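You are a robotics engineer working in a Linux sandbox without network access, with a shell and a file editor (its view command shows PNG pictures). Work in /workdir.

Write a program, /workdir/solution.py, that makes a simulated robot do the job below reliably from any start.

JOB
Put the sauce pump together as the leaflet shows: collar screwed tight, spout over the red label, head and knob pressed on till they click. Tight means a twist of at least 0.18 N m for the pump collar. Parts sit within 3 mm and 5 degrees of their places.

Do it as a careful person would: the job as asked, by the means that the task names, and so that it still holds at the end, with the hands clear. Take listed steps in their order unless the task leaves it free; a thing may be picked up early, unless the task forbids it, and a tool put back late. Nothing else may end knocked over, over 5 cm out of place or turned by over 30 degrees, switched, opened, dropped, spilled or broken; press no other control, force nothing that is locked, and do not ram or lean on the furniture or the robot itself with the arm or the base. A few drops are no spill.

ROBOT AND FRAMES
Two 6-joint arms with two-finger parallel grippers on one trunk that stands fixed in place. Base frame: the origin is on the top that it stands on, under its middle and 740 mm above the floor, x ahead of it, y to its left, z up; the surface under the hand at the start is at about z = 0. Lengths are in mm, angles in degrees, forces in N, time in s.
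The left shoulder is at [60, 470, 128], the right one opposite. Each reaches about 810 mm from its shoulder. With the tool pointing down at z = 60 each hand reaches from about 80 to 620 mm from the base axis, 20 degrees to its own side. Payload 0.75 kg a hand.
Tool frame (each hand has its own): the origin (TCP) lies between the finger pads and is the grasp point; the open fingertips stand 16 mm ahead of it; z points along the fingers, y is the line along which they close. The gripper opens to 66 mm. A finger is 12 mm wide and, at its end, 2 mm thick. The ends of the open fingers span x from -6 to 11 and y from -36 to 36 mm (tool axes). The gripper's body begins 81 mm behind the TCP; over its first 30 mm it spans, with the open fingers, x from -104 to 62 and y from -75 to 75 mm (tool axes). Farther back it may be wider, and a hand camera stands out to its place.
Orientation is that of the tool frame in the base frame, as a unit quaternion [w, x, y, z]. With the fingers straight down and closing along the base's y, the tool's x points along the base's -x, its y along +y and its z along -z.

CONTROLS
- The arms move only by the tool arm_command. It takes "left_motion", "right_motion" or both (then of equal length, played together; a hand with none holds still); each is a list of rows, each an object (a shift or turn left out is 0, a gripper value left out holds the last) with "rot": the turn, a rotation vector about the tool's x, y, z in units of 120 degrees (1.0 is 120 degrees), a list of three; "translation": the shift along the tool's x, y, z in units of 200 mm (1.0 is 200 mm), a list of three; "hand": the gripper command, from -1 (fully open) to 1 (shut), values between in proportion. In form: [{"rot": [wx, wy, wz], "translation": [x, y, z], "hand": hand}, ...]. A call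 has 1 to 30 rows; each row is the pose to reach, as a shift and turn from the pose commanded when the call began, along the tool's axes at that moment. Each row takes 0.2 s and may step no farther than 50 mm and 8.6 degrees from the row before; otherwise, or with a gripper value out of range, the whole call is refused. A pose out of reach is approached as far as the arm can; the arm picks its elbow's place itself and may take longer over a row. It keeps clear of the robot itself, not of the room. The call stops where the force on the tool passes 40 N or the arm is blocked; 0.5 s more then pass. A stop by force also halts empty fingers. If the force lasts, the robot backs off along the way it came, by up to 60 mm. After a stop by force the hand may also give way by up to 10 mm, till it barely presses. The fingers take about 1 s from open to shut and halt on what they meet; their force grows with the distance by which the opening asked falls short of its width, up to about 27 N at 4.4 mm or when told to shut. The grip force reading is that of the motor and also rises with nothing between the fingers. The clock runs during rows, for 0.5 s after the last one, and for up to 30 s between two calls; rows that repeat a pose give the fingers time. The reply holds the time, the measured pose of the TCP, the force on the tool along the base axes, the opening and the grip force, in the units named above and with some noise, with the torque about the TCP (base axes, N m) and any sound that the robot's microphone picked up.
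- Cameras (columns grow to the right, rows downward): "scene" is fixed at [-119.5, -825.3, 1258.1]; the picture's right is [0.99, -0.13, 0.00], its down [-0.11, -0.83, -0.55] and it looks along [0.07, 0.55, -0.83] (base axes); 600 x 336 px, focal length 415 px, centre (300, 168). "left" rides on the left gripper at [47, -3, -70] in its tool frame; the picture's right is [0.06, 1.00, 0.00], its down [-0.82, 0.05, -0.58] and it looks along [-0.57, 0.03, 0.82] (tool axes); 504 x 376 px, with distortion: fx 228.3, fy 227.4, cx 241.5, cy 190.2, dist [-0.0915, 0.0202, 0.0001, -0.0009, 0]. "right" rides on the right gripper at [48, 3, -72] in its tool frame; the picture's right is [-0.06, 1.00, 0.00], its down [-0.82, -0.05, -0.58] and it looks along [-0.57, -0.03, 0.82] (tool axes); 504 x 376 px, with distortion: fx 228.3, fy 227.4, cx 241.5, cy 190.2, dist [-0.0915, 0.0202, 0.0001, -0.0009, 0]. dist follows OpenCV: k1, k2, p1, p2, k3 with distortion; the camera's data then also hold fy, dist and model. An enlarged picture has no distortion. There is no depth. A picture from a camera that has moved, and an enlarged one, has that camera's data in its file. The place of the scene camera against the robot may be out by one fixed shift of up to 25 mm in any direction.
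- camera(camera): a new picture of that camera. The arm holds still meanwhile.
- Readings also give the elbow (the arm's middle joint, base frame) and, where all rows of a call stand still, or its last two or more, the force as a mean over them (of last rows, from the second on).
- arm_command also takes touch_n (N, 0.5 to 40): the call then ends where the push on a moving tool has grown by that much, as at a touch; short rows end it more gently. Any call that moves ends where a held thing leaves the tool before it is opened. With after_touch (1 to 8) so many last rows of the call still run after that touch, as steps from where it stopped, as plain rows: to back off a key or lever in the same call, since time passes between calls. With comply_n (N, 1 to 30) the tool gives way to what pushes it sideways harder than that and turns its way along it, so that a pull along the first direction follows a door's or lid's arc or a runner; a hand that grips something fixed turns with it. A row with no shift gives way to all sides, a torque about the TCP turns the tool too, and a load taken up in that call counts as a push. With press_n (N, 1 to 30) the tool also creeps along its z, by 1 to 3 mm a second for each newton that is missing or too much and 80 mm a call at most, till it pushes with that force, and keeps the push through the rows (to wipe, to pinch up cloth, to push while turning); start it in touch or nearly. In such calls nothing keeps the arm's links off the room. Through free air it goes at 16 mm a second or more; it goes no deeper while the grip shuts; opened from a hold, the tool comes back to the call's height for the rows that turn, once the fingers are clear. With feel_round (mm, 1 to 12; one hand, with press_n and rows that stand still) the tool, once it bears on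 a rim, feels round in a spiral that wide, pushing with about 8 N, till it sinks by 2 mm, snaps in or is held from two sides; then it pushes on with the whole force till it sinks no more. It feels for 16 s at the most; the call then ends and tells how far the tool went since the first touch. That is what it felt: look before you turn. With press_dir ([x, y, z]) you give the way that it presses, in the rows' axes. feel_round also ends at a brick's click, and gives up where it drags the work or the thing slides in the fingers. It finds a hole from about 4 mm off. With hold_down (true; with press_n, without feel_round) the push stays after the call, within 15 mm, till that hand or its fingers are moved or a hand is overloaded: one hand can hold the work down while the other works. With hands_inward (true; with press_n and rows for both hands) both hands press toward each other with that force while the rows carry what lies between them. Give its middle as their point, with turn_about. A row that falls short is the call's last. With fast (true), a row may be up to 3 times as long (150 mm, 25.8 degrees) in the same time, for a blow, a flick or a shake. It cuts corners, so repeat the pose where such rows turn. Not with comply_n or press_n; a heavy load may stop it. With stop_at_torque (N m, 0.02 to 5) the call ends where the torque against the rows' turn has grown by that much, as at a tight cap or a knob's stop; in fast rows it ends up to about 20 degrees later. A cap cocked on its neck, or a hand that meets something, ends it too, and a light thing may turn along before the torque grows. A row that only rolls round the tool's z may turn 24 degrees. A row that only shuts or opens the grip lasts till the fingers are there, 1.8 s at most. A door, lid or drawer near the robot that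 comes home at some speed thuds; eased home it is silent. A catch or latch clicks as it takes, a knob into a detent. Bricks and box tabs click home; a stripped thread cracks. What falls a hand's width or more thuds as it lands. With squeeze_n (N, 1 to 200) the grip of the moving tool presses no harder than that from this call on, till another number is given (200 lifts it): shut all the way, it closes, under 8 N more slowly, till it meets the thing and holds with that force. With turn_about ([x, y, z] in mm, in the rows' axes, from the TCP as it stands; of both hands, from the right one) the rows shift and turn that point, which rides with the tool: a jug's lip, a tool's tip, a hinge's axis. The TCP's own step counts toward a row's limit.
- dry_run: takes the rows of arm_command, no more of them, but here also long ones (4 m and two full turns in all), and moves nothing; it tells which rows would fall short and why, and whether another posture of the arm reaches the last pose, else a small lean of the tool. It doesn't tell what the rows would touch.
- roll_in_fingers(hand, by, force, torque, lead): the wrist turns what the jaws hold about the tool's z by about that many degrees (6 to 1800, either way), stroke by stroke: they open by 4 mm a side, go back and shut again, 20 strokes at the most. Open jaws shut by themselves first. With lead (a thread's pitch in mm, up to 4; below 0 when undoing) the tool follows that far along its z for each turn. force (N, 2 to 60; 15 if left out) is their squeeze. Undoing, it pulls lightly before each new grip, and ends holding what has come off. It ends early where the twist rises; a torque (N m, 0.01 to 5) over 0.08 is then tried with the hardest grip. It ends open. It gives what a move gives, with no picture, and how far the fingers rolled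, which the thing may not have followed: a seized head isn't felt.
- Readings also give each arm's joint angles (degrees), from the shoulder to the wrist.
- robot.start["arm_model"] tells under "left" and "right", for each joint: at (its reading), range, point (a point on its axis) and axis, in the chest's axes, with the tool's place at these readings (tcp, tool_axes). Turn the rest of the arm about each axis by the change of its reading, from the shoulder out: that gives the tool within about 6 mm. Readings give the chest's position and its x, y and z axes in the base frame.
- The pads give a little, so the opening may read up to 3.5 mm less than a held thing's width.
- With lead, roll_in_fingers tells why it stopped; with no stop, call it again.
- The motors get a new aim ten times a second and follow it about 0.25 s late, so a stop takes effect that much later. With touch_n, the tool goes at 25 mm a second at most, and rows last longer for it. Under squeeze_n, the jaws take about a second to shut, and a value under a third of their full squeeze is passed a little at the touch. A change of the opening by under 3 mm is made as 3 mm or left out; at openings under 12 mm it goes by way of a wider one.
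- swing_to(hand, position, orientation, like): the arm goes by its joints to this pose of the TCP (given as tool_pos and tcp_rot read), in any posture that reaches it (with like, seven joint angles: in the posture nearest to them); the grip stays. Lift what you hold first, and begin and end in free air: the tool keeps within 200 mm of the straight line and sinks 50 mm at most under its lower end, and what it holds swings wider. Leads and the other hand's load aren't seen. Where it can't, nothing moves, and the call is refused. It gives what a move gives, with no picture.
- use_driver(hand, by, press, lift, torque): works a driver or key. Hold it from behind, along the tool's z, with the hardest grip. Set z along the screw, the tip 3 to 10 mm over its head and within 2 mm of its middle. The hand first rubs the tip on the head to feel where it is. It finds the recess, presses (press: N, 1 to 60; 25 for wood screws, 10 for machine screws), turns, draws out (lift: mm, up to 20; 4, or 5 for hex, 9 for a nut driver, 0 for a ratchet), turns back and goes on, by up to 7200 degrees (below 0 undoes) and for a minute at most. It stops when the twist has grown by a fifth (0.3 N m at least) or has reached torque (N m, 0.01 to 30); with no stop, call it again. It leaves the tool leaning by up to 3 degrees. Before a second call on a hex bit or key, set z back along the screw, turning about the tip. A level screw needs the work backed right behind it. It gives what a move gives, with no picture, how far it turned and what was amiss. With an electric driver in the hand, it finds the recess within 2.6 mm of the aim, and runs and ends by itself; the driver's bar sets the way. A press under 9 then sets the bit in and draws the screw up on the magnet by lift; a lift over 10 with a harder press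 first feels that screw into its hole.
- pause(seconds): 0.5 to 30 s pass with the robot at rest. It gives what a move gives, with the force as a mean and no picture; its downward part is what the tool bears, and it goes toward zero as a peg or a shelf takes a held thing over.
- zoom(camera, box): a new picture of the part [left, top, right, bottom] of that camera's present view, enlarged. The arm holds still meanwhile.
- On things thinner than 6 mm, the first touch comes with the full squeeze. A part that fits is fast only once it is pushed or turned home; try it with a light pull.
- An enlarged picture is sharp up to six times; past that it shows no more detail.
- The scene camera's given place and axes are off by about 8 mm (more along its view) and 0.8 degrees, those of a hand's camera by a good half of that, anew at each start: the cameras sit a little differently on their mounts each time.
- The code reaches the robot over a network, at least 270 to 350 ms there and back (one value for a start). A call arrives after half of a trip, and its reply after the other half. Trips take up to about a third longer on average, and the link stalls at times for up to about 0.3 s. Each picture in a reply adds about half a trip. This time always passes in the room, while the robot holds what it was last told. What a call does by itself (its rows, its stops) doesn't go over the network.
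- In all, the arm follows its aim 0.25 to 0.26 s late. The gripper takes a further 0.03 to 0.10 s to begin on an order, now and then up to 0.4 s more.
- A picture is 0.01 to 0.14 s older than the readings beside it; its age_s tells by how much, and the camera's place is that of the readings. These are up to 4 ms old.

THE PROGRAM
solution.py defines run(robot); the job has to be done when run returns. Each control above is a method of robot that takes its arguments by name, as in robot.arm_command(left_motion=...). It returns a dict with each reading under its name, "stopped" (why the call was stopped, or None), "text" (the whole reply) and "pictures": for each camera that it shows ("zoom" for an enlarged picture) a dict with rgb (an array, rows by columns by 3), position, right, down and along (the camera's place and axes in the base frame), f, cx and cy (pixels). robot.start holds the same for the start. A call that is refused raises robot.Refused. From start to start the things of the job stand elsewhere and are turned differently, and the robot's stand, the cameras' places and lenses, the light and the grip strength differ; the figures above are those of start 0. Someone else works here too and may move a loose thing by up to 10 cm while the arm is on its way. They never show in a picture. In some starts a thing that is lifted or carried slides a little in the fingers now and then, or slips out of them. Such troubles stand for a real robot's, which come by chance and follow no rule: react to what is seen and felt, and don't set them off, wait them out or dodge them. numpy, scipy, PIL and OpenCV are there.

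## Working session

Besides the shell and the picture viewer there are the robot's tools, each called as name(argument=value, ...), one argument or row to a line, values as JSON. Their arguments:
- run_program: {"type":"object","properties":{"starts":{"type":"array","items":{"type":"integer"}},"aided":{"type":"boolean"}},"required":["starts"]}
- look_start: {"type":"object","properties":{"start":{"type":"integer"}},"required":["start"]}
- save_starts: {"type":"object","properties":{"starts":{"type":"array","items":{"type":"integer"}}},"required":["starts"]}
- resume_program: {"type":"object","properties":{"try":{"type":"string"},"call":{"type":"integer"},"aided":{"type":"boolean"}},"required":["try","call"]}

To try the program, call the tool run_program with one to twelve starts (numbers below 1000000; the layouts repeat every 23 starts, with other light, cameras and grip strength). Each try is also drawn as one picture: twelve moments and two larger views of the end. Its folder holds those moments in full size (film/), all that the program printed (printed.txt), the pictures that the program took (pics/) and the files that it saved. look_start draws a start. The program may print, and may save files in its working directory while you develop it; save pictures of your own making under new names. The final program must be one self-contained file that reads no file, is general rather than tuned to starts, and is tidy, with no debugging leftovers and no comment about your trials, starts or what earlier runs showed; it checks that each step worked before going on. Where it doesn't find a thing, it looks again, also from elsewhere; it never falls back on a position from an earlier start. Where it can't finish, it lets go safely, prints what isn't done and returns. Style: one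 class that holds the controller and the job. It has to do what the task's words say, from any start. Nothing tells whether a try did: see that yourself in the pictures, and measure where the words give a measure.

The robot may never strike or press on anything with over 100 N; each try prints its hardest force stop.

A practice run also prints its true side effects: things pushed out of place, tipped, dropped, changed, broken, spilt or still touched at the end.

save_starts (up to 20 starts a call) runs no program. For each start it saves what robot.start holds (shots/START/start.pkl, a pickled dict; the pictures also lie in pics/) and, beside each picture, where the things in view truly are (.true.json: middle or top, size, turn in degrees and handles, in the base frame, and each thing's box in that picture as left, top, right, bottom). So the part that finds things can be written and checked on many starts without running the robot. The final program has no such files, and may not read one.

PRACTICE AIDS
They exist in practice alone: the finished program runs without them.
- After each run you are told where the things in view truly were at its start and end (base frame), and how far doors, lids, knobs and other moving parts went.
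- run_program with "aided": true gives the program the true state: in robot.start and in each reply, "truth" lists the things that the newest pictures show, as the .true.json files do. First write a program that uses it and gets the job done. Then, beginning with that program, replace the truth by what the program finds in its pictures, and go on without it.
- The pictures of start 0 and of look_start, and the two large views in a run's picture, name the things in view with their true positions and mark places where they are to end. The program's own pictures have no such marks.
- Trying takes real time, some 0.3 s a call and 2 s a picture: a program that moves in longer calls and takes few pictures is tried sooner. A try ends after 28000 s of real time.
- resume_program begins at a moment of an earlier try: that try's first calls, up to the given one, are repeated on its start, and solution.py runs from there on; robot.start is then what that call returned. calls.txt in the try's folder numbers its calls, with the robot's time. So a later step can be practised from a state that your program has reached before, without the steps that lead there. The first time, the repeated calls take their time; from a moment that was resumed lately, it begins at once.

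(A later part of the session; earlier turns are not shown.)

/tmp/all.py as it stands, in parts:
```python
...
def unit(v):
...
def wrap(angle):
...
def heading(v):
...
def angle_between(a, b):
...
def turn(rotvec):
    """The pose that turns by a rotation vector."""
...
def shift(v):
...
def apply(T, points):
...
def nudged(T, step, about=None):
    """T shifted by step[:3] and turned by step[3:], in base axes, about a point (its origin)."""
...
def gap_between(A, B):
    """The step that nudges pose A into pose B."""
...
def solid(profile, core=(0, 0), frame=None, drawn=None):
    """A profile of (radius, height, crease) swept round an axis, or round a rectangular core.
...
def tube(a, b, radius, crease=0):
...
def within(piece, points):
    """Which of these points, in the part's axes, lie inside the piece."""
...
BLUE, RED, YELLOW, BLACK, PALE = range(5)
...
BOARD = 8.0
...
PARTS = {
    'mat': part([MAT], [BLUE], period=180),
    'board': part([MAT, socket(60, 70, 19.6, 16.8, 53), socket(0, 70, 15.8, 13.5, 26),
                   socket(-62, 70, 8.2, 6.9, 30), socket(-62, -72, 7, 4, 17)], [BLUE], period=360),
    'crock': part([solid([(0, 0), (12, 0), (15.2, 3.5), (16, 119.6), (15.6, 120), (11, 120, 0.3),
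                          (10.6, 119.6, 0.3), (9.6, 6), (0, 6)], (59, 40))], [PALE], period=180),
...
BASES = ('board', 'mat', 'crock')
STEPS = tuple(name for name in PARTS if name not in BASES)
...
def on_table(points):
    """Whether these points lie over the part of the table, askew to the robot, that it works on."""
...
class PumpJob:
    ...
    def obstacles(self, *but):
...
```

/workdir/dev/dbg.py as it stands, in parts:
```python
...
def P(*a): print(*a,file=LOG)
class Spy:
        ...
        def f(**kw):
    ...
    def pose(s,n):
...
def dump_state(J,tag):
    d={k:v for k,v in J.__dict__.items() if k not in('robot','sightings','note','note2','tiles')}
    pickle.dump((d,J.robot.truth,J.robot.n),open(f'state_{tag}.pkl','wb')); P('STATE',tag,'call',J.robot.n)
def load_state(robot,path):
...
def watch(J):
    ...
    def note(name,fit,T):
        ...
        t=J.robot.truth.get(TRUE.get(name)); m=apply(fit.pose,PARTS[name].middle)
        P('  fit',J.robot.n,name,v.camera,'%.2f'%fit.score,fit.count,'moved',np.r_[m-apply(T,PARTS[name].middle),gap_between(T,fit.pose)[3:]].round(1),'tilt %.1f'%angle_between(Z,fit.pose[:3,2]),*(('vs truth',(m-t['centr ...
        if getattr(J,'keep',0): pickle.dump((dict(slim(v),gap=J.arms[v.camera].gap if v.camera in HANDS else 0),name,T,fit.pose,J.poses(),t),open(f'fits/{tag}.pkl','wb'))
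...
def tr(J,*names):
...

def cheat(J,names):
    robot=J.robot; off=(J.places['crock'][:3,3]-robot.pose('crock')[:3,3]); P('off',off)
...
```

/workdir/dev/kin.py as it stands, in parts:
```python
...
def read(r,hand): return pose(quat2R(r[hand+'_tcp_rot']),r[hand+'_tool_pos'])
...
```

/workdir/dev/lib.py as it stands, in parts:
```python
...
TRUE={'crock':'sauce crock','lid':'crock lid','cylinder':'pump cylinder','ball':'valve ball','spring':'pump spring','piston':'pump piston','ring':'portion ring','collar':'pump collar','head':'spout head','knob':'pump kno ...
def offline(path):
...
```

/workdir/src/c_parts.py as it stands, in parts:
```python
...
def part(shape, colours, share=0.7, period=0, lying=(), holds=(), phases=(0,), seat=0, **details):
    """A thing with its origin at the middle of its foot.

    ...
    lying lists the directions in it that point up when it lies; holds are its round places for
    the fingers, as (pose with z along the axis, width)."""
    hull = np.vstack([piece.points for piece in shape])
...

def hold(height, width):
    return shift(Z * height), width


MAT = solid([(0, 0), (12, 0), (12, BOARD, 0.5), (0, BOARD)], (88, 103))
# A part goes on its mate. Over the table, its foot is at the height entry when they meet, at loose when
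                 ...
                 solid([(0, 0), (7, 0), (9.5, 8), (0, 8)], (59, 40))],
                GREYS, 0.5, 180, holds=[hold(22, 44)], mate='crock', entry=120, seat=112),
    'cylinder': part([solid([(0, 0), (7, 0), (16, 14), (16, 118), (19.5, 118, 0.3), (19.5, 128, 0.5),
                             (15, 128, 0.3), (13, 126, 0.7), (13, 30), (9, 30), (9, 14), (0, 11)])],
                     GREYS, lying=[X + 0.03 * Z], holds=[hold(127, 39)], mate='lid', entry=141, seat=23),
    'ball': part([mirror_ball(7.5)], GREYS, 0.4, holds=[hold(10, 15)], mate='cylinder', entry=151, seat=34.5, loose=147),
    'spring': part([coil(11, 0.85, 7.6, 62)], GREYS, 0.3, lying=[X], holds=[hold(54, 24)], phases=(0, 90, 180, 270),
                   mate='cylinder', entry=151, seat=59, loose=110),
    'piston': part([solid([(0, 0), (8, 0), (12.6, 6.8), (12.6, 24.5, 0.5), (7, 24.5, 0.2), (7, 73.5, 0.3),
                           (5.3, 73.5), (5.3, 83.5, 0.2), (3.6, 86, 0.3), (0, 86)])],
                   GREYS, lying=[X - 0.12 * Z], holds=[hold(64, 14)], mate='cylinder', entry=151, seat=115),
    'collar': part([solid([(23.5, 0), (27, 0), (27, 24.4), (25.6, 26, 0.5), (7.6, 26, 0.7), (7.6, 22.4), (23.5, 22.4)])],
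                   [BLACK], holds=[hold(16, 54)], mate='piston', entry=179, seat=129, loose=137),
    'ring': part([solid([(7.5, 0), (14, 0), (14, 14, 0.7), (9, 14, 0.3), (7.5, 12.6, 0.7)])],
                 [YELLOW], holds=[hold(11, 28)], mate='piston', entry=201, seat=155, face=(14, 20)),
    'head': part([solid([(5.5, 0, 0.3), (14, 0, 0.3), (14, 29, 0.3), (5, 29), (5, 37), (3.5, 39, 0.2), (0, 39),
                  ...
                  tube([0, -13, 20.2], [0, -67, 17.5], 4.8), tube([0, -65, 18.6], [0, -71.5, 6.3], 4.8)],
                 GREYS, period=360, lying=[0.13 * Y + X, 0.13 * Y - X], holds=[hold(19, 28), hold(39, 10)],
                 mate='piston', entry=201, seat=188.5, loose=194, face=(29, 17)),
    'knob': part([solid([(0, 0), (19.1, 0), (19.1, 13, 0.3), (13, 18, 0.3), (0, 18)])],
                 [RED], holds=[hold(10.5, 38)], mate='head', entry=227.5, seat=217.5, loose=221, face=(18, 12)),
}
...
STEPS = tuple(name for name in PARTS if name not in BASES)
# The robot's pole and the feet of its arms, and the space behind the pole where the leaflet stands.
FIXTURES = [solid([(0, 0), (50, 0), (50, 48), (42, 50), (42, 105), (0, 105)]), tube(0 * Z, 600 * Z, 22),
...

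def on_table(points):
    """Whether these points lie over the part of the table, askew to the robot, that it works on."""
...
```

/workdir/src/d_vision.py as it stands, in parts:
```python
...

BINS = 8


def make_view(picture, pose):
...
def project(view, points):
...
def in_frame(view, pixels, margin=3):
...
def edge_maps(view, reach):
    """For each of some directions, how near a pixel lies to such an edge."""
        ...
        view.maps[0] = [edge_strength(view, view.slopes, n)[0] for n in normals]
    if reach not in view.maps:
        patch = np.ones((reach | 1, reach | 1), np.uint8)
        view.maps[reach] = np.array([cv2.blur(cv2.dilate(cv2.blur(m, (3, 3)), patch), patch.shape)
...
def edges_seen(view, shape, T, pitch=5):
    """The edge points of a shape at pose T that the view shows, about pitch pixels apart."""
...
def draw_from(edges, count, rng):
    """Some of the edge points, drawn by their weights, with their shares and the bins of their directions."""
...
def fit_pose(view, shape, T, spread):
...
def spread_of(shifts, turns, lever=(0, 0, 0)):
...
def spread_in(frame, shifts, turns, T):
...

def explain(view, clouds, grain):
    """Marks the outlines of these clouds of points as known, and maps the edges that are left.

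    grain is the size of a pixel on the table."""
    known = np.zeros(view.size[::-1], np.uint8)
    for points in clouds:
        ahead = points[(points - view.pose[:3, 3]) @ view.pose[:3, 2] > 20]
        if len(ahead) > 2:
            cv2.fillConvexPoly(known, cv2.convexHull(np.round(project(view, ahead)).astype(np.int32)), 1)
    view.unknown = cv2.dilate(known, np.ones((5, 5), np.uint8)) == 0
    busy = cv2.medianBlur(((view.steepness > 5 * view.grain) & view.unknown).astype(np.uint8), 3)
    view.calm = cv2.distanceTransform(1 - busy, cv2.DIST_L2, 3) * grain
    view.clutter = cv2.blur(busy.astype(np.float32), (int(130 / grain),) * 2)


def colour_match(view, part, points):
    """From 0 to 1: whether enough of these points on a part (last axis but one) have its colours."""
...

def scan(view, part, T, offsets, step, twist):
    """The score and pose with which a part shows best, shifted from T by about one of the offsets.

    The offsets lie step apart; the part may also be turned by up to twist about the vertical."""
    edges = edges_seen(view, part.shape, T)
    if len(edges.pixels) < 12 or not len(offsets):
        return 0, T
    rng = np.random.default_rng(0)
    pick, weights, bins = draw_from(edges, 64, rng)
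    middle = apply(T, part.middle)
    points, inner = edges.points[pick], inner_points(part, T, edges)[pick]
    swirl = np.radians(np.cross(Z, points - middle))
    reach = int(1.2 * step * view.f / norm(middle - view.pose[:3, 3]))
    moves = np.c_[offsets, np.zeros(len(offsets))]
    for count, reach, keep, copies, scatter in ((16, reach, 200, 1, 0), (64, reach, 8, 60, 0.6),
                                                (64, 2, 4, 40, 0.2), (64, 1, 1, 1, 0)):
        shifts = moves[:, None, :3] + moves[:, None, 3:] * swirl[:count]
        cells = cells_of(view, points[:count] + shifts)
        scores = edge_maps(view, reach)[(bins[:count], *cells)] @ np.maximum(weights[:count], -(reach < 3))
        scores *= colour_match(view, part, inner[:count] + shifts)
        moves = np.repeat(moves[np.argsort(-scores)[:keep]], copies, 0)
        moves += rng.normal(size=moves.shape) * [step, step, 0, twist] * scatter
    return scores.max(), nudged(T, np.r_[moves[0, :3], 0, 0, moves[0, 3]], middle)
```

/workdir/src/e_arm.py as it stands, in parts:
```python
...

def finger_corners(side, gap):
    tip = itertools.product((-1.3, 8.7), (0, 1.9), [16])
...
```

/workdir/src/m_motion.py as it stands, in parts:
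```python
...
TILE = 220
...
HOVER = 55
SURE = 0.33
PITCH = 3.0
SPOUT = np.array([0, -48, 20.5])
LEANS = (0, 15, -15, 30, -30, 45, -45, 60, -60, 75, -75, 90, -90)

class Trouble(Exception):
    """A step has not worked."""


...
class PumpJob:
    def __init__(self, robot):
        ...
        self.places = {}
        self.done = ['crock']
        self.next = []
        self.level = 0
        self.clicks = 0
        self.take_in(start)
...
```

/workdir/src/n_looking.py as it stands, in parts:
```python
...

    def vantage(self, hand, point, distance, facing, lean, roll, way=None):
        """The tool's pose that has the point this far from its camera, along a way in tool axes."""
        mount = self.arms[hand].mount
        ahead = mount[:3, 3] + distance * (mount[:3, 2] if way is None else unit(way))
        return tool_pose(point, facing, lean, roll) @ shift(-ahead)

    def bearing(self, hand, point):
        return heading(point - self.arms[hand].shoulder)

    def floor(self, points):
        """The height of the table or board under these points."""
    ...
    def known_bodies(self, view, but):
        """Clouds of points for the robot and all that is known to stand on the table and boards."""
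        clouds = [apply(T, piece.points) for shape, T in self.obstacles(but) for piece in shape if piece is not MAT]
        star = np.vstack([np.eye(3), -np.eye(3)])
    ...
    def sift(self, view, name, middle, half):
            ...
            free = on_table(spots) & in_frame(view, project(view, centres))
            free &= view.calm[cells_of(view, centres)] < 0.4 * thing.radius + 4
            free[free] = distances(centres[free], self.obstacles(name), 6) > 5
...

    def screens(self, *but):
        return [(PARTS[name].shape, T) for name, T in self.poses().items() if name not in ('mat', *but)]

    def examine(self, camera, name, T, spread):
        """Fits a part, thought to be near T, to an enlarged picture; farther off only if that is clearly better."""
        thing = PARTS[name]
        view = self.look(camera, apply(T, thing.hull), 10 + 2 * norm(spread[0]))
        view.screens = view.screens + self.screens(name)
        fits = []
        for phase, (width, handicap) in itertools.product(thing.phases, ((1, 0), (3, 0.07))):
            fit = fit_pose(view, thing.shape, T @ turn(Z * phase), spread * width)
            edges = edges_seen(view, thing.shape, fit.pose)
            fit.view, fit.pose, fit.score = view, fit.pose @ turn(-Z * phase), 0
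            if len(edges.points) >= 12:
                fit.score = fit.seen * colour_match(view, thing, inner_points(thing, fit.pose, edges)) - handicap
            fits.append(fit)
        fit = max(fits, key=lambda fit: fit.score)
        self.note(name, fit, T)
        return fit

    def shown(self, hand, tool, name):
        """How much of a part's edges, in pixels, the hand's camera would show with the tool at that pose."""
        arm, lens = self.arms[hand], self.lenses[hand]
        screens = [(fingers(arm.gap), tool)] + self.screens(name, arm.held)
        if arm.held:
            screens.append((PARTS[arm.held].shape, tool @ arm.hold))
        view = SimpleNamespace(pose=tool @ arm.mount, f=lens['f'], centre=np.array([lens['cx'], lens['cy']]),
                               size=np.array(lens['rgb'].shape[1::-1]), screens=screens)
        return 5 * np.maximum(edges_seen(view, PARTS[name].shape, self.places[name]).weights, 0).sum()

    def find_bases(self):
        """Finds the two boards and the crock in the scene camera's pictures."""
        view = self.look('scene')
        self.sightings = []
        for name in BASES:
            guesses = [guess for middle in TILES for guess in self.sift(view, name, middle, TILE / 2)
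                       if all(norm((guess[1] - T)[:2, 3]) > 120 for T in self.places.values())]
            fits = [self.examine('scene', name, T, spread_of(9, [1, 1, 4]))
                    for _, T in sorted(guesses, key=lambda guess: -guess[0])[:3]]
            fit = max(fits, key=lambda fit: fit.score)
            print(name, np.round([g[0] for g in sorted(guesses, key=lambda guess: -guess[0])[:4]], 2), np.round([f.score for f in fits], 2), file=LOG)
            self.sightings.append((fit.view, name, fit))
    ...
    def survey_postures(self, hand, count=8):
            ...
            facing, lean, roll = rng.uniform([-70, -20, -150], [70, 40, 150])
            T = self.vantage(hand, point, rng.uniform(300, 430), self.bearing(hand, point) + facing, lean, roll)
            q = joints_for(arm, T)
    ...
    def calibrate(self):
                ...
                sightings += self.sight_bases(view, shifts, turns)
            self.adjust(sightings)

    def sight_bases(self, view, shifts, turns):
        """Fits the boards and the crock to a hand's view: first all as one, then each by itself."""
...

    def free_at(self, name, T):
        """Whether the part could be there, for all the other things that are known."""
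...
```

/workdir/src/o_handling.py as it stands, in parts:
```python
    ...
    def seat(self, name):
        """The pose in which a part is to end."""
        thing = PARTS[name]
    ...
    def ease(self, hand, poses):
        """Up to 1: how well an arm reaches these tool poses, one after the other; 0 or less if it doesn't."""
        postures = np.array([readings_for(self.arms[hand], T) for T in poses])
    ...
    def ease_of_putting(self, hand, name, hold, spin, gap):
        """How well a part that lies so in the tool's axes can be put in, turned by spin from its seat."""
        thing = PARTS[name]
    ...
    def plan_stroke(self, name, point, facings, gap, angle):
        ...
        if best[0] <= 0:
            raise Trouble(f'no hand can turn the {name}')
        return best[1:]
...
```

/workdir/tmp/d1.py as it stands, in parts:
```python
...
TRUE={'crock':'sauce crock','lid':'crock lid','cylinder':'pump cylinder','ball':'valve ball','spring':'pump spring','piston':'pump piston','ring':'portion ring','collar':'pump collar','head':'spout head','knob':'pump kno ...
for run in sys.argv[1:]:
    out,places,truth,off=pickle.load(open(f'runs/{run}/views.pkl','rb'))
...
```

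```bash
cd /workdir; python3 - <<'E'
p='src/c_parts.py'; s=open(p).read()
s=s.replace('''def hold(height, width):
    return shift(Z * height), width


''','')
for a,b in [("holds=[hold(22, 44)]","holds=[(21, 44)]"),("holds=[hold(127, 39)]","holds=[(127, 39), (124, 39), (104, 32), (88, 32), (64, 32)]"),("holds=[hold(10, 15)]","holds=[(10, 15)]"),("loose=147","loose=149.5"),
 ("holds=[hold(54, 24)]","holds=[(54, 24), (44, 24), (34, 24)]"),("holds=[hold(64, 14)]","holds=[(64, 14), (54, 14), (44, 14), (16, 25)]"),("holds=[hold(16, 54)]","holds=[(15, 54), (22, 54)]"),
 ("holds=[hold(11, 28)]","holds=[(10.5, 28), (14, 28)]"),("holds=[hold(19, 28), hold(39, 10)]","holds=[(18, 28), (6, 28), (38.5, 10), (41, 10)]"),("holds=[hold(10.5, 38)]","holds=[(10, 38), (14, 38)]"),
 ("loose=110","loose=108"),("mate='cylinder', entry=151, seat=115)","mate='cylinder', entry=151, seat=115, face=(86, 0))"),("mate='lid', entry=141, seat=23)","mate='lid', entry=141, seat=23, face=(128, 32))"),("mate='crock', entry=120, seat=112)","mate='crock', entry=120, seat=112, face=(29, 37))"),
 ("as (pose with z along the axis, width)","best first, as (height, width)")]:
    assert a in s,a; s=s.replace(a,b)
open(p,'w').write(s)

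p='src/d_vision.py'; s=open(p).read()
old=s[s.index("def explain("):s.index("def colour_match")]
new='''def explain(view, clouds, grain):
    """Marks the outlines of these clouds of points as known, and maps how far a pixel is from any edge.

    grain is the size of a pixel on the table."""
    known = np.zeros(view.size[::-1], np.uint8)
    for points in clouds:
        ahead = points[(points - view.pose[:3, 3]) @ view.pose[:3, 2] > 20]
        if len(ahead) > 2:
            cv2.fillConvexPoly(known, cv2.convexHull(np.round(project(view, ahead)).astype(np.int32)), 1)
    view.unknown = cv2.dilate(known, np.ones((5, 5), np.uint8)) == 0
    busy = cv2.medianBlur(((view.steepness > 4 * view.grain) & view.unknown).astype(np.uint8), 3)
    view.calm = cv2.distanceTransform(1 - busy, cv2.DIST_L2, 3) * grain


'''
s=s.replace(old,new)
old=s[s.index("def scan("):]
new='''def scan(view, part, T, offsets, step, twist):
    """The score and pose with which a part shows best, shifted from T by about one of the offsets.

    The offsets lie step apart; the part may also be turned by up to twist about the vertical.
    Edges that belong to known things count less, and so do those where edges are everywhere."""
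    edges = edges_seen(view, part.shape, T)
    if len(edges.pixels) < 12 or not len(offsets):
        return 0, T
    rng = np.random.default_rng(0)
    pick, weights, bins = draw_from(edges, 96, rng)
    middle = apply(T, part.middle)
    points, inner = edges.points[pick], inner_points(part, T, edges)[pick]
    swirl = np.radians(np.cross(Z, points - middle))
    reach = int(1.2 * step * view.f / norm(middle - view.pose[:3, 3]))
    moves = np.c_[offsets, np.zeros(len(offsets))]
    for count, reach, keep, copies, scatter in ((24, reach, 200, 1, 0), (96, reach, 12, 50, 0.6),
                                                (96, 2, 6, 40, 0.2), (96, 1, 1, 1, 0)):
        shifts = moves[:, None, :3] + moves[:, None, 3:] * swirl[:count]
        cells = cells_of(view, points[:count] + shifts)
        shown = edge_maps(view, reach)[(bins[:count], *cells)] - CLUTTER * edge_maps(view, -21)[(bins[:count], *cells)]
        scores = (shown * (0.5 + 0.5 * view.unknown[cells])) @ np.maximum(weights[:count], -1.0 * (reach < 3))
        scores *= colour_match(view, part, inner[:count] + shifts)
        moves = np.repeat(moves[np.argsort(-scores)[:keep]], copies, 0)
        moves += rng.normal(size=moves.shape) * [step, step, 0, twist] * scatter
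    return scores.max(), nudged(T, np.r_[moves[0, :3], 0, 0, moves[0, 3]], middle)
'''
s=s.replace(old,new).replace("BINS = 8\n","BINS = 8\nCLUTTER = 1.0\n")
s=s.replace('''    if reach not in view.maps:
        patch''','''    if reach < 0 and reach not in view.maps:
        view.maps[reach] = np.array([cv2.blur(m, (-reach, -reach)) for m in view.maps[0]])
    if reach not in view.maps:
        patch''')
open(p,'w').write(s)
p='src/c_parts.py'; s=open(p).read()
old=s[s.index("# The robot's pole"):s.index("def on_table")]
new='''# The robot's pole and the feet of its arms; behind the pole is the space where the leaflet stands.
ROBOT = [solid([(0, 0), (50, 0), (50, 48), (42, 50), (42, 105), (0, 105)]), tube(0 * Z, 600 * Z, 22)]
for foot in (shift([60, -470, 0]), shift([60, 470, 0])):
    ROBOT += [solid([(0, 0), (104, 0), (104, 20), (0, 20)], frame=foot),
              solid([(0, 0), (74, 0), (66, 90), (55, 160), (0, 160)], frame=foot),
              solid([(0, 0), (20, 0), (20, 45), (0, 45)], (35, 35), foot @ shift([-115, 0, 0]))]
FIXTURES = ROBOT + [solid([(0, 0), (20, 0), (20, 420), (0, 420)], (300, 100), turn(Z * 45) @ shift([-200, 215, 0]))]


'''
s=s.replace(old,new); open(p,'w').write(s)
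p='src/n_looking.py'; s=open(p).read()
s=s.replace("clouds = [apply(T, piece.points) for shape, T in self.obstacles(but) for piece in shape if piece is not MAT]","clouds = [apply(T, piece.points) for shape, T in [(ROBOT, np.eye(4)), *self.screens(but)]\n                  for piece in shape if piece is not MAT]")
s=s.replace("free &= view.calm[cells_of(view, centres)] < 0.4 * thing.radius + 4","free &= view.calm[cells_of(view, centres)] < 0.5 * thing.radius + 4")
open(p,'w').write(s)
E
sed -i 's/for run in sys.argv\[1:\]:/CLUTTER=float(sys.argv[1])\nfor run in sys.argv[2:]:/' tmp/d1.py
(python3 tmp/d1.py 0 015_start{0,13,20,25} > tmp/o0.txt &  python3 tmp/d1.py 1 015_start{0,13,20,25} > tmp/o1.txt; wait); paste <(cut -c1-82 tmp/o0.txt) <(cut -d' ' -f3- tmp/o1.txt) | column -t -s$'\t'
```

```text
bash: column: command not found
```

```bash
cd /workdir; paste -d'|' <(cut -c6-80 tmp/o0.txt) <(cut -d' ' -f3- tmp/o1.txt)
```

```text
0 lid rank 0 0.86 [(0.46, 335, 378, 14), (0.45, -68, -177, 14)] 5.4s|rank 0 0.41 [(0.2, -69, -176, 14), (0.18, -334, 169, 14)] 5.3s
0 knob rank 0 0.92 [(0.06, 402, 365, 9), (0.03, 321, 408, 9)] 0.6s|rank 0 0.45 [(0.01, 321, 408, 9), (0.01, 300, 320, 9)] 0.6s
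0 ring rank 0 0.81 [(0.01, 181, 106, 15), (0.0, -130, -550, 7)] 0.4s|rank 0 0.45 [(0.0, -130, -550, 7), (0.0, -323, -330, 15)] 0.4s
0 collar rank 0 0.75 [(0.3, 140, -312, 13), (0.3, 289, 343, 13)] 0.5s|rank 0 0.44 [(0.13, 14, -260, 13), (0.11, 141, -333, 13)] 0.5s
0 cylinder rank 6 0.46 [(0.53, -43, 218, 17), (0.51, 291, 357, 17)] 8.0s|rank 0 0.27 [(0.26, 344, 549, 17), (0.26, 75, 337, 17)] 7.8s
0 head rank 0 0.74 [(0.56, 163, -168, 20), (0.54, 365, 321, 10)] 23.3s|rank 0 0.38 [(0.23, -244, 314, 20), (0.22, 15, -332, 10)] 22.4s
0 piston rank 1 0.55 [(0.58, 296, 405, 10), (0.55, 129, -242, 10)] 7.8s|rank 0 0.31 [(0.29, 129, -241, 10), (0.28, -47, -53, 10)] 8.3s
0 spring rank 15 0.27 [(0.41, 312, 406, 11), (0.38, 166, -175, 11)] 8.1s|rank 18 0.12 [(0.18, 2, -306, 31), (0.18, 392, 429, 11)] 9.1s
0 ball rank 2 0.60 [(0.75, -253, 305, 8), (0.62, 326, 397, 8)] 0.3s|rank 1 0.38 [(0.51, -254, 305, 8), (0.34, 326, 398, 8)] 0.4s
13 lid rank 0 0.82 [(0.46, 442, 488, 14), (0.44, 166, 2, 14)] 4.7s|rank 0 0.34 [(0.16, -327, 171, 14), (0.15, 444, 493, 14)] 4.9s
13 knob rank 0 0.86 [(0.19, -110, -325, 17), (0.06, 407, 447, 9)] 0.5s|rank 0 0.47 [(0.05, -86, -325, 17), (0.02, -110, -327, 17)] 0.6s
13 ring rank 0 0.74 [(0.19, -325, 161, 7), (0.0, -202, -515, 7)] 0.4s|rank 0 0.39 [(0.08, -325, 161, 7), (-0.0, -202, -515, 7)] 0.4s
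13 collar rank 0 0.78 [(0.42, 421, 513, 13), (0.35, 107, -328, 13)] 0.4s|rank 0 0.46 [(0.13, -160, -470, 13), (0.09, -273, 253, 13)] 0.5s
13 cylinder rank 0 0.84 [(0.66, 332, 332, 17), (0.65, 318, 341, 17)] 7.2s|rank 0 0.49 [(0.34, 337, 330, 17), (0.32, 343, 326, 17)] 7.3s
13 head rank 2 0.54 [(0.55, 337, 440, 20), (0.54, 411, 389, 10)] 20.0s|rank 0 0.22 [(0.22, -290, 217, 20), (0.2, 510, 467, 10)] 20.8s
13 piston rank 6 0.47 [(0.59, 385, 400, 10), (0.56, 290, 464, 10)] 7.0s|rank 0 0.26 [(0.25, 385, 400, 10), (0.22, -310, 206, 10)] 8.1s
13 spring rank 2 0.38 [(0.43, 408, 489, 11), (0.4, 304, 467, 11)] 7.6s|rank 2 0.16 [(0.23, -332, 213, 11), (0.19, 487, 445, 11)] 8.0s
13 ball rank 0 0.65 [(0.61, 289, 471, 8), (0.61, 399, 434, 8)] 0.4s|rank 0 0.43 [(0.34, 451, 422, 8), (0.29, 289, 471, 8)] 0.4s
20 lid rank 0 0.85 [(0.43, -63, -128, 22), (0.43, 463, 529, 14)] 4.6s|rank 0 0.33 [(0.18, -311, 241, 14), (0.15, -261, -415, 14)] 4.7s
20 knob rank 0 0.45 [(0.1, 495, 476, 9), (0.07, 249, -23, 9)] 0.4s|rank 0 0.20 [(0.02, 495, 476, 9), (0.01, 212, -39, 9)] 0.4s
20 ring rank 0 0.83 [(0.25, -243, 259, 7), (0.05, 323, 212, 15)] 0.4s|rank 0 0.43 [(0.09, -243, 259, 7), (0.01, 323, 212, 15)] 0.4s
20 collar rank 0 0.73 [(0.29, -217, -338, 13), (0.25, 325, 269, 21)] 0.4s|rank 0 0.44 [(0.09, -188, -382, 13), (0.07, -202, -331, 13)] 0.4s
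20 cylinder rank 0 0.81 [(0.66, 70, 227, 17), (0.63, -174, -366, 17)] 7.6s|rank 0 0.45 [(0.32, 70, 228, 17), (0.32, -182, -358, 17)] 8.0s
20 head rank 0 0.66 [(0.58, 252, -41, 19), (0.57, 424, 490, 20)] 23.1s|rank 0 0.26 [(0.2, 155, 164, 20), (0.2, 146, 165, 10)] 22.9s
20 piston rank 1 0.54 [(0.54, 284, -20, 10), (0.51, -49, 218, 10)] 7.7s|rank None  [(0.24, -195, -340, 10), (0.24, -238, -297, 10)] 8.1s
20 spring rank 0 0.48 [(0.43, 244, -34, 11), (0.43, 504, 483, 11)] 8.1s|rank 0 0.29 [(0.23, -324, 187, 11), (0.19, 147, 173, 11)] 8.2s
20 ball rank 0 0.62 [(0.62, 495, 493, 8), (0.52, -332, 176, 8)] 0.3s|rank 0 0.39 [(0.33, 495, 492, 8), (0.28, -332, 176, 8)] 0.4s
25 lid rank 0 0.81 [(0.68, 378, 457, 14), (0.55, 388, 307, 14)] 4.5s|rank 1 0.33 [(0.36, 363, 484, 14), (0.17, 347, 196, 22)] 4.5s
25 knob rank 0 0.88 [(0.08, 234, -112, 9), (0.06, 328, 466, 9)] 0.4s|rank 0 0.43 [(0.02, 233, -111, 9), (0.01, 327, 468, 9)] 0.4s
25 ring rank 0 0.54 [(0.08, -309, 168, 7), (0.0, -170, -548, 7)] 0.3s|rank 0 0.27 [(0.03, -309, 168, 7), (-0.0, -170, -548, 7)] 0.3s
25 collar rank 0 0.80 [(0.17, -311, 243, 13), (0.16, 284, 175, 21)] 0.4s|rank 0 0.50 [(0.06, -311, 243, 13), (0.04, -32, 411, 13)] 0.4s
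25 cylinder rank 2 0.72 [(0.76, 324, 166, 25), (0.74, 388, 408, 64)] 7.2s|rank 1 0.39 [(0.47, 320, 152, 25), (0.38, 389, 412, 64)] 6.9s
25 head rank 0 0.64 [(0.59, 335, 138, 28), (0.57, 340, 423, 20)] 20.9s|rank 2 0.27 [(0.43, 342, 135, 28), (0.27, 335, 106, 28)] 19.4s
25 piston rank 3 0.55 [(0.59, 338, 478, 10), (0.58, 353, 112, 51)] 6.9s|rank 1 0.32 [(0.41, 353, 111, 51), (0.31, 156, 380, 10)] 6.9s
25 spring rank 0 0.46 [(0.45, -4, 264, 11), (0.44, 325, 464, 11)] 6.9s|rank 1 0.24 [(0.25, -3, 264, 11), (0.19, -257, 300, 11)] 6.8s
25 ball rank 0 0.58 [(0.54, 299, 477, 8), (0.45, -314, 201, 8)] 0.3s|rank 0 0.37 [(0.25, -285, -382, 8), (0.24, 299, 479, 8)] 0.3s
```

```bash
cd /workdir; python3 - <<'E'
p='src/n_looking.py'; s=open(p).read()
head=s[:s.index("    def floor(")]
cal=s[s.index("    def find_bases"):s.index("    def free_at")]
head=head.replace('''    def vantage(self, hand, point, distance, facing, lean, roll, way=None):
        """The tool's pose that has the point this far from its camera, along a way in tool axes."""
        mount = self.arms[hand].mount
        ahead = mount[:3, 3] + distance * (mount[:3, 2] if way is None else unit(way))
        return tool_pose(point, facing, lean, roll) @ shift(-ahead)

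    def bearing(self, hand, point):
        return heading(point - self.arms[hand].shoulder)

''','''    def vantage(self, hand, point, distance, facing, lean, roll=0):
        """The tool's pose that has the point this far from its camera, clear of the fingers."""
        ahead = self.arms[hand].mount[:3, 3] + distance * apply(turn(-20 * Y), Z)
        return tool_pose(point, facing, lean, roll) @ shift(-ahead)

''')
mid='''    def screens(self, *but):
        return [(PARTS[name].shape, T) for name, T in self.poses().items() if name not in ('mat', *but)]

    def examine(self, camera, name, T, spread, wide=None):
        """Fits a part, thought to be near T, to an enlarged picture; farther off only if that is clearly better."""
        thing = PARTS[name]
        view = self.look(camera, apply(T, thing.hull), 10 + 2 * norm(spread[0]))
        view.screens = view.screens + self.screens(name) + [(ROBOT[:2], np.eye(4))]
        fits = []
        for phase, (steps, handicap) in itertools.product(
                thing.phases, ((spread, 0), (3 * spread if wide is None else wide, 0.06))):
            fit = fit_pose(view, thing.shape, T @ turn(Z * phase), steps)
            edges = edges_seen(view, thing.shape, fit.pose)
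            fit.view, fit.pose, fit.score = view, fit.pose @ turn(-Z * phase), fit.seen - handicap
            fit.belief = len(edges.points) > 30 and fit.score * colour_match(view, thing, inner_points(thing, fit.pose, edges))
            fits.append(fit)
        fit = max(fits, key=lambda fit: fit.score)
        self.note(name, fit, T)
        return fit

    def examine_loose(self, camera, name, T, doubt):
        """Examines a part that rests about so far from T: level, or else propped on something."""
        middle = shift(apply(T, PARTS[name].middle))
        tilts = 0.4, 0.4, doubt * (name != 'ball')
        return self.examine(camera, name, T, spread_in(middle, [doubt, doubt, 0.8], tilts, T),
                            spread_in(middle, [2 * doubt, 2 * doubt, 3], np.multiply(tilts, [15, 15, 2]), T))

    def shown(self, hand, tool, name, axes=2):
        """How well, along its worst of so many base axes, a hand's camera would place a part from there."""
        arm, lens = self.arms[hand], self.lenses[hand]
        screens = [(fingers(arm.gap), tool), (ROBOT[:2], np.eye(4))] + self.screens(name, arm.held)
        if arm.held:
            screens.append((PARTS[arm.held].shape, tool @ arm.hold))
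        view = SimpleNamespace(pose=tool @ arm.mount, f=lens['f'], centre=np.array([lens['cx'], lens['cy']]),
                               size=np.array(lens['rgb'].shape[1::-1]), screens=screens)
        edges = edges_seen(view, PARTS[name].shape, self.places[name])
        slopes = np.einsum('ni,nij->nj', edges.normals, edges.motion)[:, :axes]
        return abs(np.linalg.eigvalsh(slopes.T * np.maximum(edges.weights, 0) @ slopes)[0]) ** 0.25

    def stand_off(self, point, distance, worth, leans=(-20, 0, 20, 40)):
        """Takes the hand that is best for it to look at a point; worth rates a hand and its pose."""
        options = []
        for hand, lean, facing in itertools.product(HANDS, leans, range(0, 360, 30)):
            T = self.vantage(hand, point, distance, facing, lean)
            ease = self.ease(hand, [T])
            if ease > 0.3 and self.free(hand, T, self.obstacles(), OPENING, 25) == 1:
                way = np.abs(readings_for(self.arms[hand], T) - self.arms[hand].q) @ [1, 1, 1, 0.3, 0.3, 0.3]
                options.append((worth(hand, T) * ease ** 0.2 / (1 + way / 600), hand, T))
        if not options:
            return self.stand_off(point, distance + 60, worth) if distance < 400 else None
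        _, hand, T = max(options, key=lambda option: option[0])
        self.go(hand, T)
        self.set_gap(hand, OPENING)
        return hand

    def look_closely(self, name, axes=2, leans=(-20, 0, 20, 40)):
        """Takes a hand to where its camera shows a part well."""
        thing = PARTS[name]
        point = apply(self.places[name], thing.middle)
        point[2] = max(point[2], PARTS['cylinder'].entry) if name in self.mounted and name != 'lid' else point[2]
        hand = self.stand_off(point, 135 + thing.radius, lambda hand, T: self.shown(hand, T, name, axes), leans)
        if not hand:
            raise Trouble(f'no hand can look at the {name}')
        return hand

    # ------------------------------------------------------------ finding the parts

    def floor(self, points):
        """The height of the table, board or lid under these points."""
        heights = np.zeros(len(points))
        for name in {'board', 'mat', 'lid'} & {*BASES, *self.mounted} & {*self.places}:
            top = PARTS[name].shape[0]
            under = within(top, apply(inv(self.places[name]), points) * [1, 1, 0] + Z * (top.low + 1))
            heights[under] = np.maximum(heights[under], self.places[name][2, 3] + top.profile[:, 1].max())
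        return heights

    def known_bodies(self, view, but):
        """Clouds of points for the robot and all that is known to stand on the table and boards."""
        clouds = [apply(T, piece.points) for shape, T in [(ROBOT, np.eye(4)), *self.screens(but)]
                  for piece in shape if piece is not MAT]
        star = np.vstack([np.eye(3), -np.eye(3)])
        for hand, arm in self.arms.items():
            links = arm_balls(arm, arm.q)
            for balls in (links[:-2], links[-2:], moved_balls(self.tool(hand), hand_balls(arm.gap)))[:2 + (hand != view.camera)]:
                clouds.append((balls[:, None, :3] + balls[:, None, 3:] * star).reshape(-1, 3))
        return clouds

    def sift(self, view, name, middle, half):
        """The best guess, with its score, for each way that a part may rest in a square of the table."""
        thing = PARTS[name]
        grain = norm(middle - view.pose[:3, 3]) / view.f
        explain(view, self.known_bodies(view, name), grain)
        guesses = []
        for k, rest in enumerate(thing.rests):
            period = 360 if k else thing.period
            step = max(2.5 * grain, thing.radius / (9 if period else 20))
            steps = np.arange(-half, half + step, step)
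            spots = middle + np.array(np.meshgrid(steps, steps, 0)).reshape(3, -1).T
            spots[:, 2] = self.floor(spots) * (name not in BASES)
            centres = spots + apply(rest, thing.middle)
            free = on_table(spots) & in_frame(view, project(view, centres))
            free &= (view.calm[cells_of(view, centres)] < 0.5 * thing.radius + 4) | (spots[:, 2] > BOARD)
            free[free] = distances(centres[free], self.obstacles(name), 6) > 5
            if free.any():
                yaws = np.linspace(0, period, int(np.radians(period) * thing.radius / 2 / step) + 1, endpoint=False)
                guesses.append(max((scan(view, thing, shift(middle) @ turn(Z * yaw) @ rest, spots[free] - middle,
                                         step, period / len(yaws) / 2) for yaw in yaws), key=lambda guess: guess[0]))
        return guesses

    def confirm(self, name, T):
        """Whether a hand's camera shows the part near T. If so, its place is noted."""
        self.places[name] = T
        try:
            fit = self.examine_loose(self.look_closely(name, leans=(0, 20, 40)), name, T, 4)
        finally:
            del self.places[name]
        if fit.belief > FOUND:
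            self.places[name] = fit.pose
        return name in self.places

    def pick_out(self, camera, name, guesses):
        """Fits of the best guesses at a part that are worth a closer look, best first."""
        fits = []
        for score, T in sorted(guesses, key=lambda guess: -guess[0])[:6]:
            if score > 0.08 and not any(fit.belief > CERTAIN for fit in fits):
                fits.append(self.examine_loose(camera, name, T, 3))
        return sorted((fit for fit in fits if fit.belief > 0.28), key=lambda fit: -fit.belief)[:3]

    def tile_view(self, camera, middle):
        corners = np.array(list(itertools.product((-TILE / 2, TILE / 2), (-TILE / 2, TILE / 2), (0, 100))))
        return self.look(camera, middle + corners, 30)

    def find_from_afar(self, names, tiles):
        """Looks for parts with the scene camera, and with a hand's where that leaves a doubt."""
        for hand in HANDS:
            self.rest(hand)
        views = [self.tile_view('scene', middle) for middle in tiles]
        doubtful = {}
        for name in names:
            guesses = [guess for view, middle in zip(views, tiles) for guess in self.sift(view, name, middle, TILE / 2)]
            doubtful[name] = self.pick_out('scene', name, guesses)
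            if doubtful[name] and doubtful[name][0].belief > CERTAIN:
                self.places[name] = doubtful.pop(name)[0].pose
        for name, fits in doubtful.items():
            any(self.confirm(name, fit.pose) for fit in fits)

    def find_from_above(self, names, middle, facing):
        """Looks for parts in a square of the table with a hand's camera, facing about that way."""
        hand = self.stand_off(middle, 340, lambda hand, T: 2 + T[:3, 2] @ -Z + T[:3, 0] @ apply(turn(Z * facing), -X))
        if hand:
            view = self.tile_view(hand, middle)
            found = {name: self.pick_out(hand, name, self.sift(view, name, middle, TILE / 2)) for name in names}
            for name, fits in found.items():
                any(self.confirm(name, fit.pose) for fit in fits if fit.belief > SURE)

    def find(self, names, near=np.array([150.0, 50, 0]), rounds=2):
        """Looks all over the table for these parts, first near a point."""
        def missing():
            return [name for name in SEARCH_ORDER if name in names and name not in self.places]

        tiles = sorted(TILES, key=lambda middle: norm(middle - near))
        self.find_from_afar(missing(), tiles)
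        for facing in (180, 0)[:rounds]:
            for middle in (near * [1, 1, 0], *tiles):
                if missing() and on_table(middle):
                    self.find_from_above(missing(), middle, facing)

    def find_label(self, views):
        """Turns the crock's axes so that its red label is on the side of -y."""
        spots = np.array([(x, -56.5, z) for x in range(-30, 31, 6) for z in range(30, 95, 6)], float)
        for attempt in range(3):
            sides = [self.places['crock'] @ turn(Z * yaw) for yaw in (0, 180)]
            reds = [max([0] + [np.mean(in_frame(view, project(view, apply(T, spots)))
                                       * (colours_of(view)[cells_of(view, apply(T, spots))] == RED))
                               for view in views if unit(apply(inv(T), view.pose[:3, 3]) - spots[0])[1] < -0.15])
                    for T in sides]
            print('label', np.round(reds, 2), file=LOG)
            if max(reds) > 0.15 + 2 * min(reds):
                self.places['crock'] = sides[np.argmax(reds)]
                return
            T = sides[attempt % 2]
            hand = self.stand_off(apply(T, spots.mean(0)), 250, lambda hand, P: 1 + P[:3, 2] @ T[:3, 1])
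            views = views + [self.look(hand or 'scene')]
        raise Trouble('the red label is not to be seen')

    # ------------------------------------------------------------ calibration

'''
cal=cal.replace("self.vantage(hand, point, rng.uniform(300, 430), self.bearing(hand, point) + facing, lean, roll)","self.vantage(hand, point, rng.uniform(300, 430), heading(point - arm.shoulder) + facing, lean, roll)")
cal=cal.replace("fit = max(fits, key=lambda fit: fit.score)","fit = max(fits, key=lambda fit: fit.belief)").replace("[f.score for f in fits]","[f.belief for f in fits]")
cal=cal.replace("            self.adjust(sightings)\n","            self.adjust(sightings)\n        return views + [self.look('scene', apply(self.places['crock'], PARTS['crock'].hull))]\n")
open(p,'w').write(head+mid+cal.rstrip()+'\n')

p='src/m_motion.py'; s=open(p).read()
s=s.replace("SURE = 0.33\n","SURE, FOUND, CERTAIN = 0.33, 0.42, 0.58\nSEARCH_ORDER = ('knob', 'ring', 'collar', 'lid', 'cylinder', 'head', 'piston', 'spring', 'ball')\n")
s=s.replace("        self.done = ['crock']\n        self.next = []\n        self.level = 0\n","        self.mounted = []\n")
s=s.replace('''    """A step has not worked."""
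''','''    """A step has not worked; lost names a thing whose place is no longer known."""

    def __init__(self, what, lost=None):
        super().__init__(what)
        self.lost = lost
''')
s+='''
    def rest(self, hand):
        if np.abs(self.arms[hand].q - HOME).max() > 5:
            self.travel(hand, HOME)

    def go(self, hand, T):
        self.rest(other(hand))
        self.travel(hand, readings_for(self.arms[hand], T))

    def slide(self, hand, T, pace=10, **options):
        if not self.glide(hand, T, pace, **options):
            raise Trouble(f'the {hand} hand was stopped')

    def steer(self, hand, T, within=0.9):
        """Brings the tool to rest at T, as nearly as some tries allow."""
        for _ in range(6):
            if norm(gap_between(self.tool(hand), T)[:3] * [1, 1, 0.4]) < within:
                return
            self.settle(hand, T)

    def swivel(self, hand, axis, T, angle, **options):
        """Takes the tool by an angle round the upright through a point, so that it ends at T."""
        count = int(abs(angle) / 6.5) + 1
        path = [nudged(T, np.r_[0, 0, 0, 0, 0, angle * ((k + 1) / count - 1)], axis) for k in range(count)]
        return self.follow(hand, [readings_for(self.arms[hand], P) for P in path], **options)

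    def back_off(self, hand, gap):
        self.set_gap(hand, gap)
        self.slide(hand, self.tool(hand) @ shift(-40 * Z))
'''
open(p,'w').write(s)
p='src/d_vision.py'; s=open(p).read()
s=s.replace("CLUTTER = 1.0\n","").replace("CLUTTER * ",""); open(p,'w').write(s)
E
cat > src/o_planning.py <<'E'

    # ------------------------------------------------------------ planning

    def seat(self, name):
        """The pose in which a part is to end."""
        thing = PARTS[name]
        top = apply(self.places[thing.mate], Z * PARTS[thing.mate].hull[:, 2].max())
        return shift([*top[:2], thing.seat]) @ turn(Z * heading(self.places['crock'][:3, 0]))

    def ease(self, hand, poses):
        """Up to 1: how well an arm reaches these tool poses, one after the other; 0 or less if it doesn't."""
        postures = np.array([readings_for(self.arms[hand], T) for T in poses])
        if np.ptp(postures, axis=0).max() > 60:
            return 0
        return min(1, min(map(joint_margin, postures)) / 15) * (1 - np.abs(postures[0, [3, 5]]).sum() / 2500)

    def free(self, hand, T, obstacles, gap, enough, load=None):
        """From 0 to 1: the share of the room wanted that the arm has with its tool at T."""
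        room = self.room(hand, readings_for(self.arms[hand], T), obstacles, gap, load, enough)
        return np.clip(room / enough + 1e-6, 0, 1)

    def ease_of_taking(self, hand, name, T, gap):
        if T[2, 2] > -0.3 or apply(T, hand_balls(gap)[:, :3])[:, 2].min() < 0.5:
            return 0
        hover = T @ shift(-HOVER * Z)
        ease = self.ease(hand, [T, hover, shift(HOVER * Z) @ T])
        if ease <= 0 or self.free(hand, T, self.obstacles(), gap, 0.5) < 1:
            return 0
        return (ease * self.free(hand, shift(9 * Z) @ T, self.obstacles(name), gap, 9)
                * self.free(hand, hover, self.obstacles(), OPENING, 10))

    def ease_at_pump(self, hand, T, gap, rise=0):
        ease = self.ease(hand, [T, shift(Z * (rise + 30)) @ T])
        if ease <= 0 or self.free(hand, T, self.obstacles(*STEPS[1:]), gap, 1.5) < 1:
            return 0
        return ease * self.free(hand, T, self.obstacles('crock', *self.mounted), gap, 25) ** 0.5

    def depth_of_putting(self, hand, name, T, gap):
        """How far above its seat, where the tool is at T, a part must be let go to keep the fingers off the rest."""
        thing = PARTS[name]
        balls = moved_balls(T, hand_balls(gap))
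        pump = [(PARTS[n].shape, self.places[n]) for n in self.mounted]
        for height in np.arange(thing.loose, thing.entry, 1.5) - thing.seat:
            if clearance(balls + [0, 0, height, 0], pump, 2) > 1:
                return height
        return thing.entry - thing.seat

    def ease_of_putting(self, hand, name, hold, spin, gap):
        """How well a part that lies so in the tool's axes can be put in, turned by spin from its seat."""
        thing = PARTS[name]
        T = self.seat(name) @ turn(Z * spin) @ inv(hold)
        lifted = max(thing.loose, thing.entry - 20) if name in SINKING else thing.loose
        awry = abs(wrap(spin)) / 180 * (thing.period == 360)
        ease = self.ease_at_pump(hand, shift(Z * (lifted - thing.seat)) @ T, gap, thing.entry - lifted)
        return ease * (1 - 0.2 * awry ** 0.3)

    @staticmethod
    def spins(name):
        return range(0, 360, 180 if name == 'lid' else 15)

    def grips_on(self, name):
        """All ways of holding a part where it rests, the likeliest first; pose is the tool's in the part's axes."""
        thing, T = PARTS[name], self.places[name]
        grips = []
        for end in (T, T @ shift(2 * thing.middle) @ turn(180 * X))[:1 + (name == 'spring')]:
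            for (rank, (height, width)), lean, shallow, spare, azimuth in itertools.product(
                    enumerate(thing.holds), LEANS, (0, 3.5), (20, 10), range(0, 360, 15)):
                pose = grip_pose(azimuth, lean, height, shallow)
                down = -(end[2, :3] @ pose[:3, 2])
                if down > 0.3:
                    promise = (1 - abs(lean) / 200) * down ** 0.15 * 0.9 ** rank * (1 - shallow / 15) * (spare / 20) ** 0.3
                    grips.append(SimpleNamespace(promise=promise, part=end, pose=pose, width=width, azimuth=azimuth,
                                                 gap=min(width + spare, OPENING), kind=(lean, height, shallow)))
        return sorted(grips, key=lambda grip: -grip.promise)

    def choose_grip(self, name):
        """The hand and grip that can best take a part and put it in; none if there is no such grip."""
        @functools.lru_cache(maxsize=None)
        def putting(hand, kind, azimuth, gap):
            hold = inv(grip_pose(azimuth, *kind))
            return max(self.ease_of_putting(hand, name, hold, spin, gap) for spin in self.spins(name))

        best = None
        for grip, hand in itertools.product(self.grips_on(name), HANDS):
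            least = best.worth if best else 0.02
            if 0.88 * grip.promise < least:
                break
            if name not in SINKING and name != 'head' or grip.kind[1] > 30 or name in ('ball', 'head'):
                taking = self.ease_of_taking(hand, name, grip.part @ grip.pose, grip.gap)
                if grip.promise * taking > least:
                    worth = grip.promise * taking * putting(hand, grip.kind, grip.azimuth * bool(PARTS[name].period), grip.width + 10)
                    if worth > least:
                        best = SimpleNamespace(**vars(grip), hand=hand, taking=taking, worth=worth)
        return best

    def outlook(self, hand, name, T):
        """A free pose of the tool near T from which its camera sees a part well, past the one that it holds."""
        scale = max(1, PARTS[self.arms[hand].held].radius / 50) if self.arms[hand].held else 1
        options = [(0, T)]
        for step in itertools.product((0, 25, 50, 100, -25, -50), (0, -30, 30, -70, 70), (0, 50)):
            step = scale * apply(turn(Z * (heading(T[:3, 1]) - 90)), step)
            there = shift(step) @ T
            if self.ease(hand, [there, T]) > 0.1 and self.free(hand, there, self.obstacles(), None, 14, self.load(hand)) == 1:
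                options.append((self.shown(hand, there, name) / (1 + norm(step) / 300 / scale), there))
        return max(options, key=lambda option: option[0])[1]

    def plan_stroke(self, name, point, facings, gap, angle):
        """The hand, and its pose in a part's axes, that can turn the part farthest toward an angle, and how far."""
        best = (0,)
        for lean in LEANS[:7]:
            for hand, facing in itertools.product(HANDS, facings):
                grips = [turn(Z * np.sign(angle) * a) @ tool_pose(point, facing, lean) @ shift(-PAD) for a in range(0, 360, 15)]
                eases = [self.ease_at_pump(hand, self.places[name] @ grip, gap) for grip in grips] * 2 + [0]
                for first in range(1 if PARTS[name].period else 24):
                    run = min(22, next(k for k, ease in enumerate(eases[first:]) if ease < 0.3))
                    reach = min(abs(angle), 15 * (run - 1))
                    worth = reach * (1 - abs(lean) / 90) * max(eases[first], 0) ** 0.1
                    best = max(best, (worth, hand, grips[first], reach * np.sign(angle)), key=lambda option: option[0])
            if best[0] > 0.6 * min(abs(angle), 300):
                break
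        if best[0] <= 0:
            raise Trouble(f'no hand can turn the {name}')
        return best[1:]
E
rm src/o_handling.py; cat > src/p_handling.py <<'E'

    # ------------------------------------------------------------ handling

    def see(self, hand, name, doubt):
        """Sees anew where a loose part is, thought to be about so far from its known place."""
        fit = self.examine_loose(hand, name, self.places[name], doubt)
        if fit.belief < SURE:
            raise Trouble(f'the {name} is not where it was', name)
        self.places[name] = fit.pose

    def move_pump(self, step, about):
        for name in ('crock', *self.mounted):
            self.places[name] = nudged(self.places[name], step, about)

    def see_pump(self, hand, name):
        """Sees anew where a part of the pump is; the rest moves with it."""
        T = self.places[name]
        top = shift(apply(T, Z * PARTS[name].hull[:, 2].max()))
        fit = self.examine(hand, name, T, spread_in(top, [2.5, 2.5, 0.7], [0.4, 0.4, 1.5], T))
        if fit.score < SURE:
            raise Trouble(f'the {name} is not where it was', 'crock')
        self.move_pump(gap_between(top, fit.pose @ inv(T) @ top) * [1, 1, 0, 0, 0, name in ('crock', 'lid')], top[:3, 3])

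    def see_hold(self, hand):
        """Sees how the part lies in the fingers; tells how far its foot was from where it was thought."""
        arm, tool = self.arms[hand], self.tool(hand)
        if arm.gap < 4:
            raise Trouble(f'the {arm.held} has slipped out')
        T = tool @ arm.hold
        turns = np.array([1, 2, 1.5]) * (arm.held != 'ball')
        fit = self.examine(hand, arm.held, T, spread_in(tool @ shift(PAD), [1, 0.4, 0.7], turns, T),
                           spread_in(tool @ shift(PAD), [4, 1, 4], 3 * turns, T))
        if fit.score > 0.25:
            arm.hold = inv(tool) @ fit.pose
        return norm(apply(inv(T) @ tool @ arm.hold, 0 * Z))

    def hover(self, name, grip):
        """Takes the open hand to over a part and looks at it. Tells whether the grip is still good."""
        self.places[name] = grip.part
        self.go(grip.hand, grip.part @ grip.pose @ shift(-HOVER * Z))
        self.set_gap(grip.hand, OPENING)
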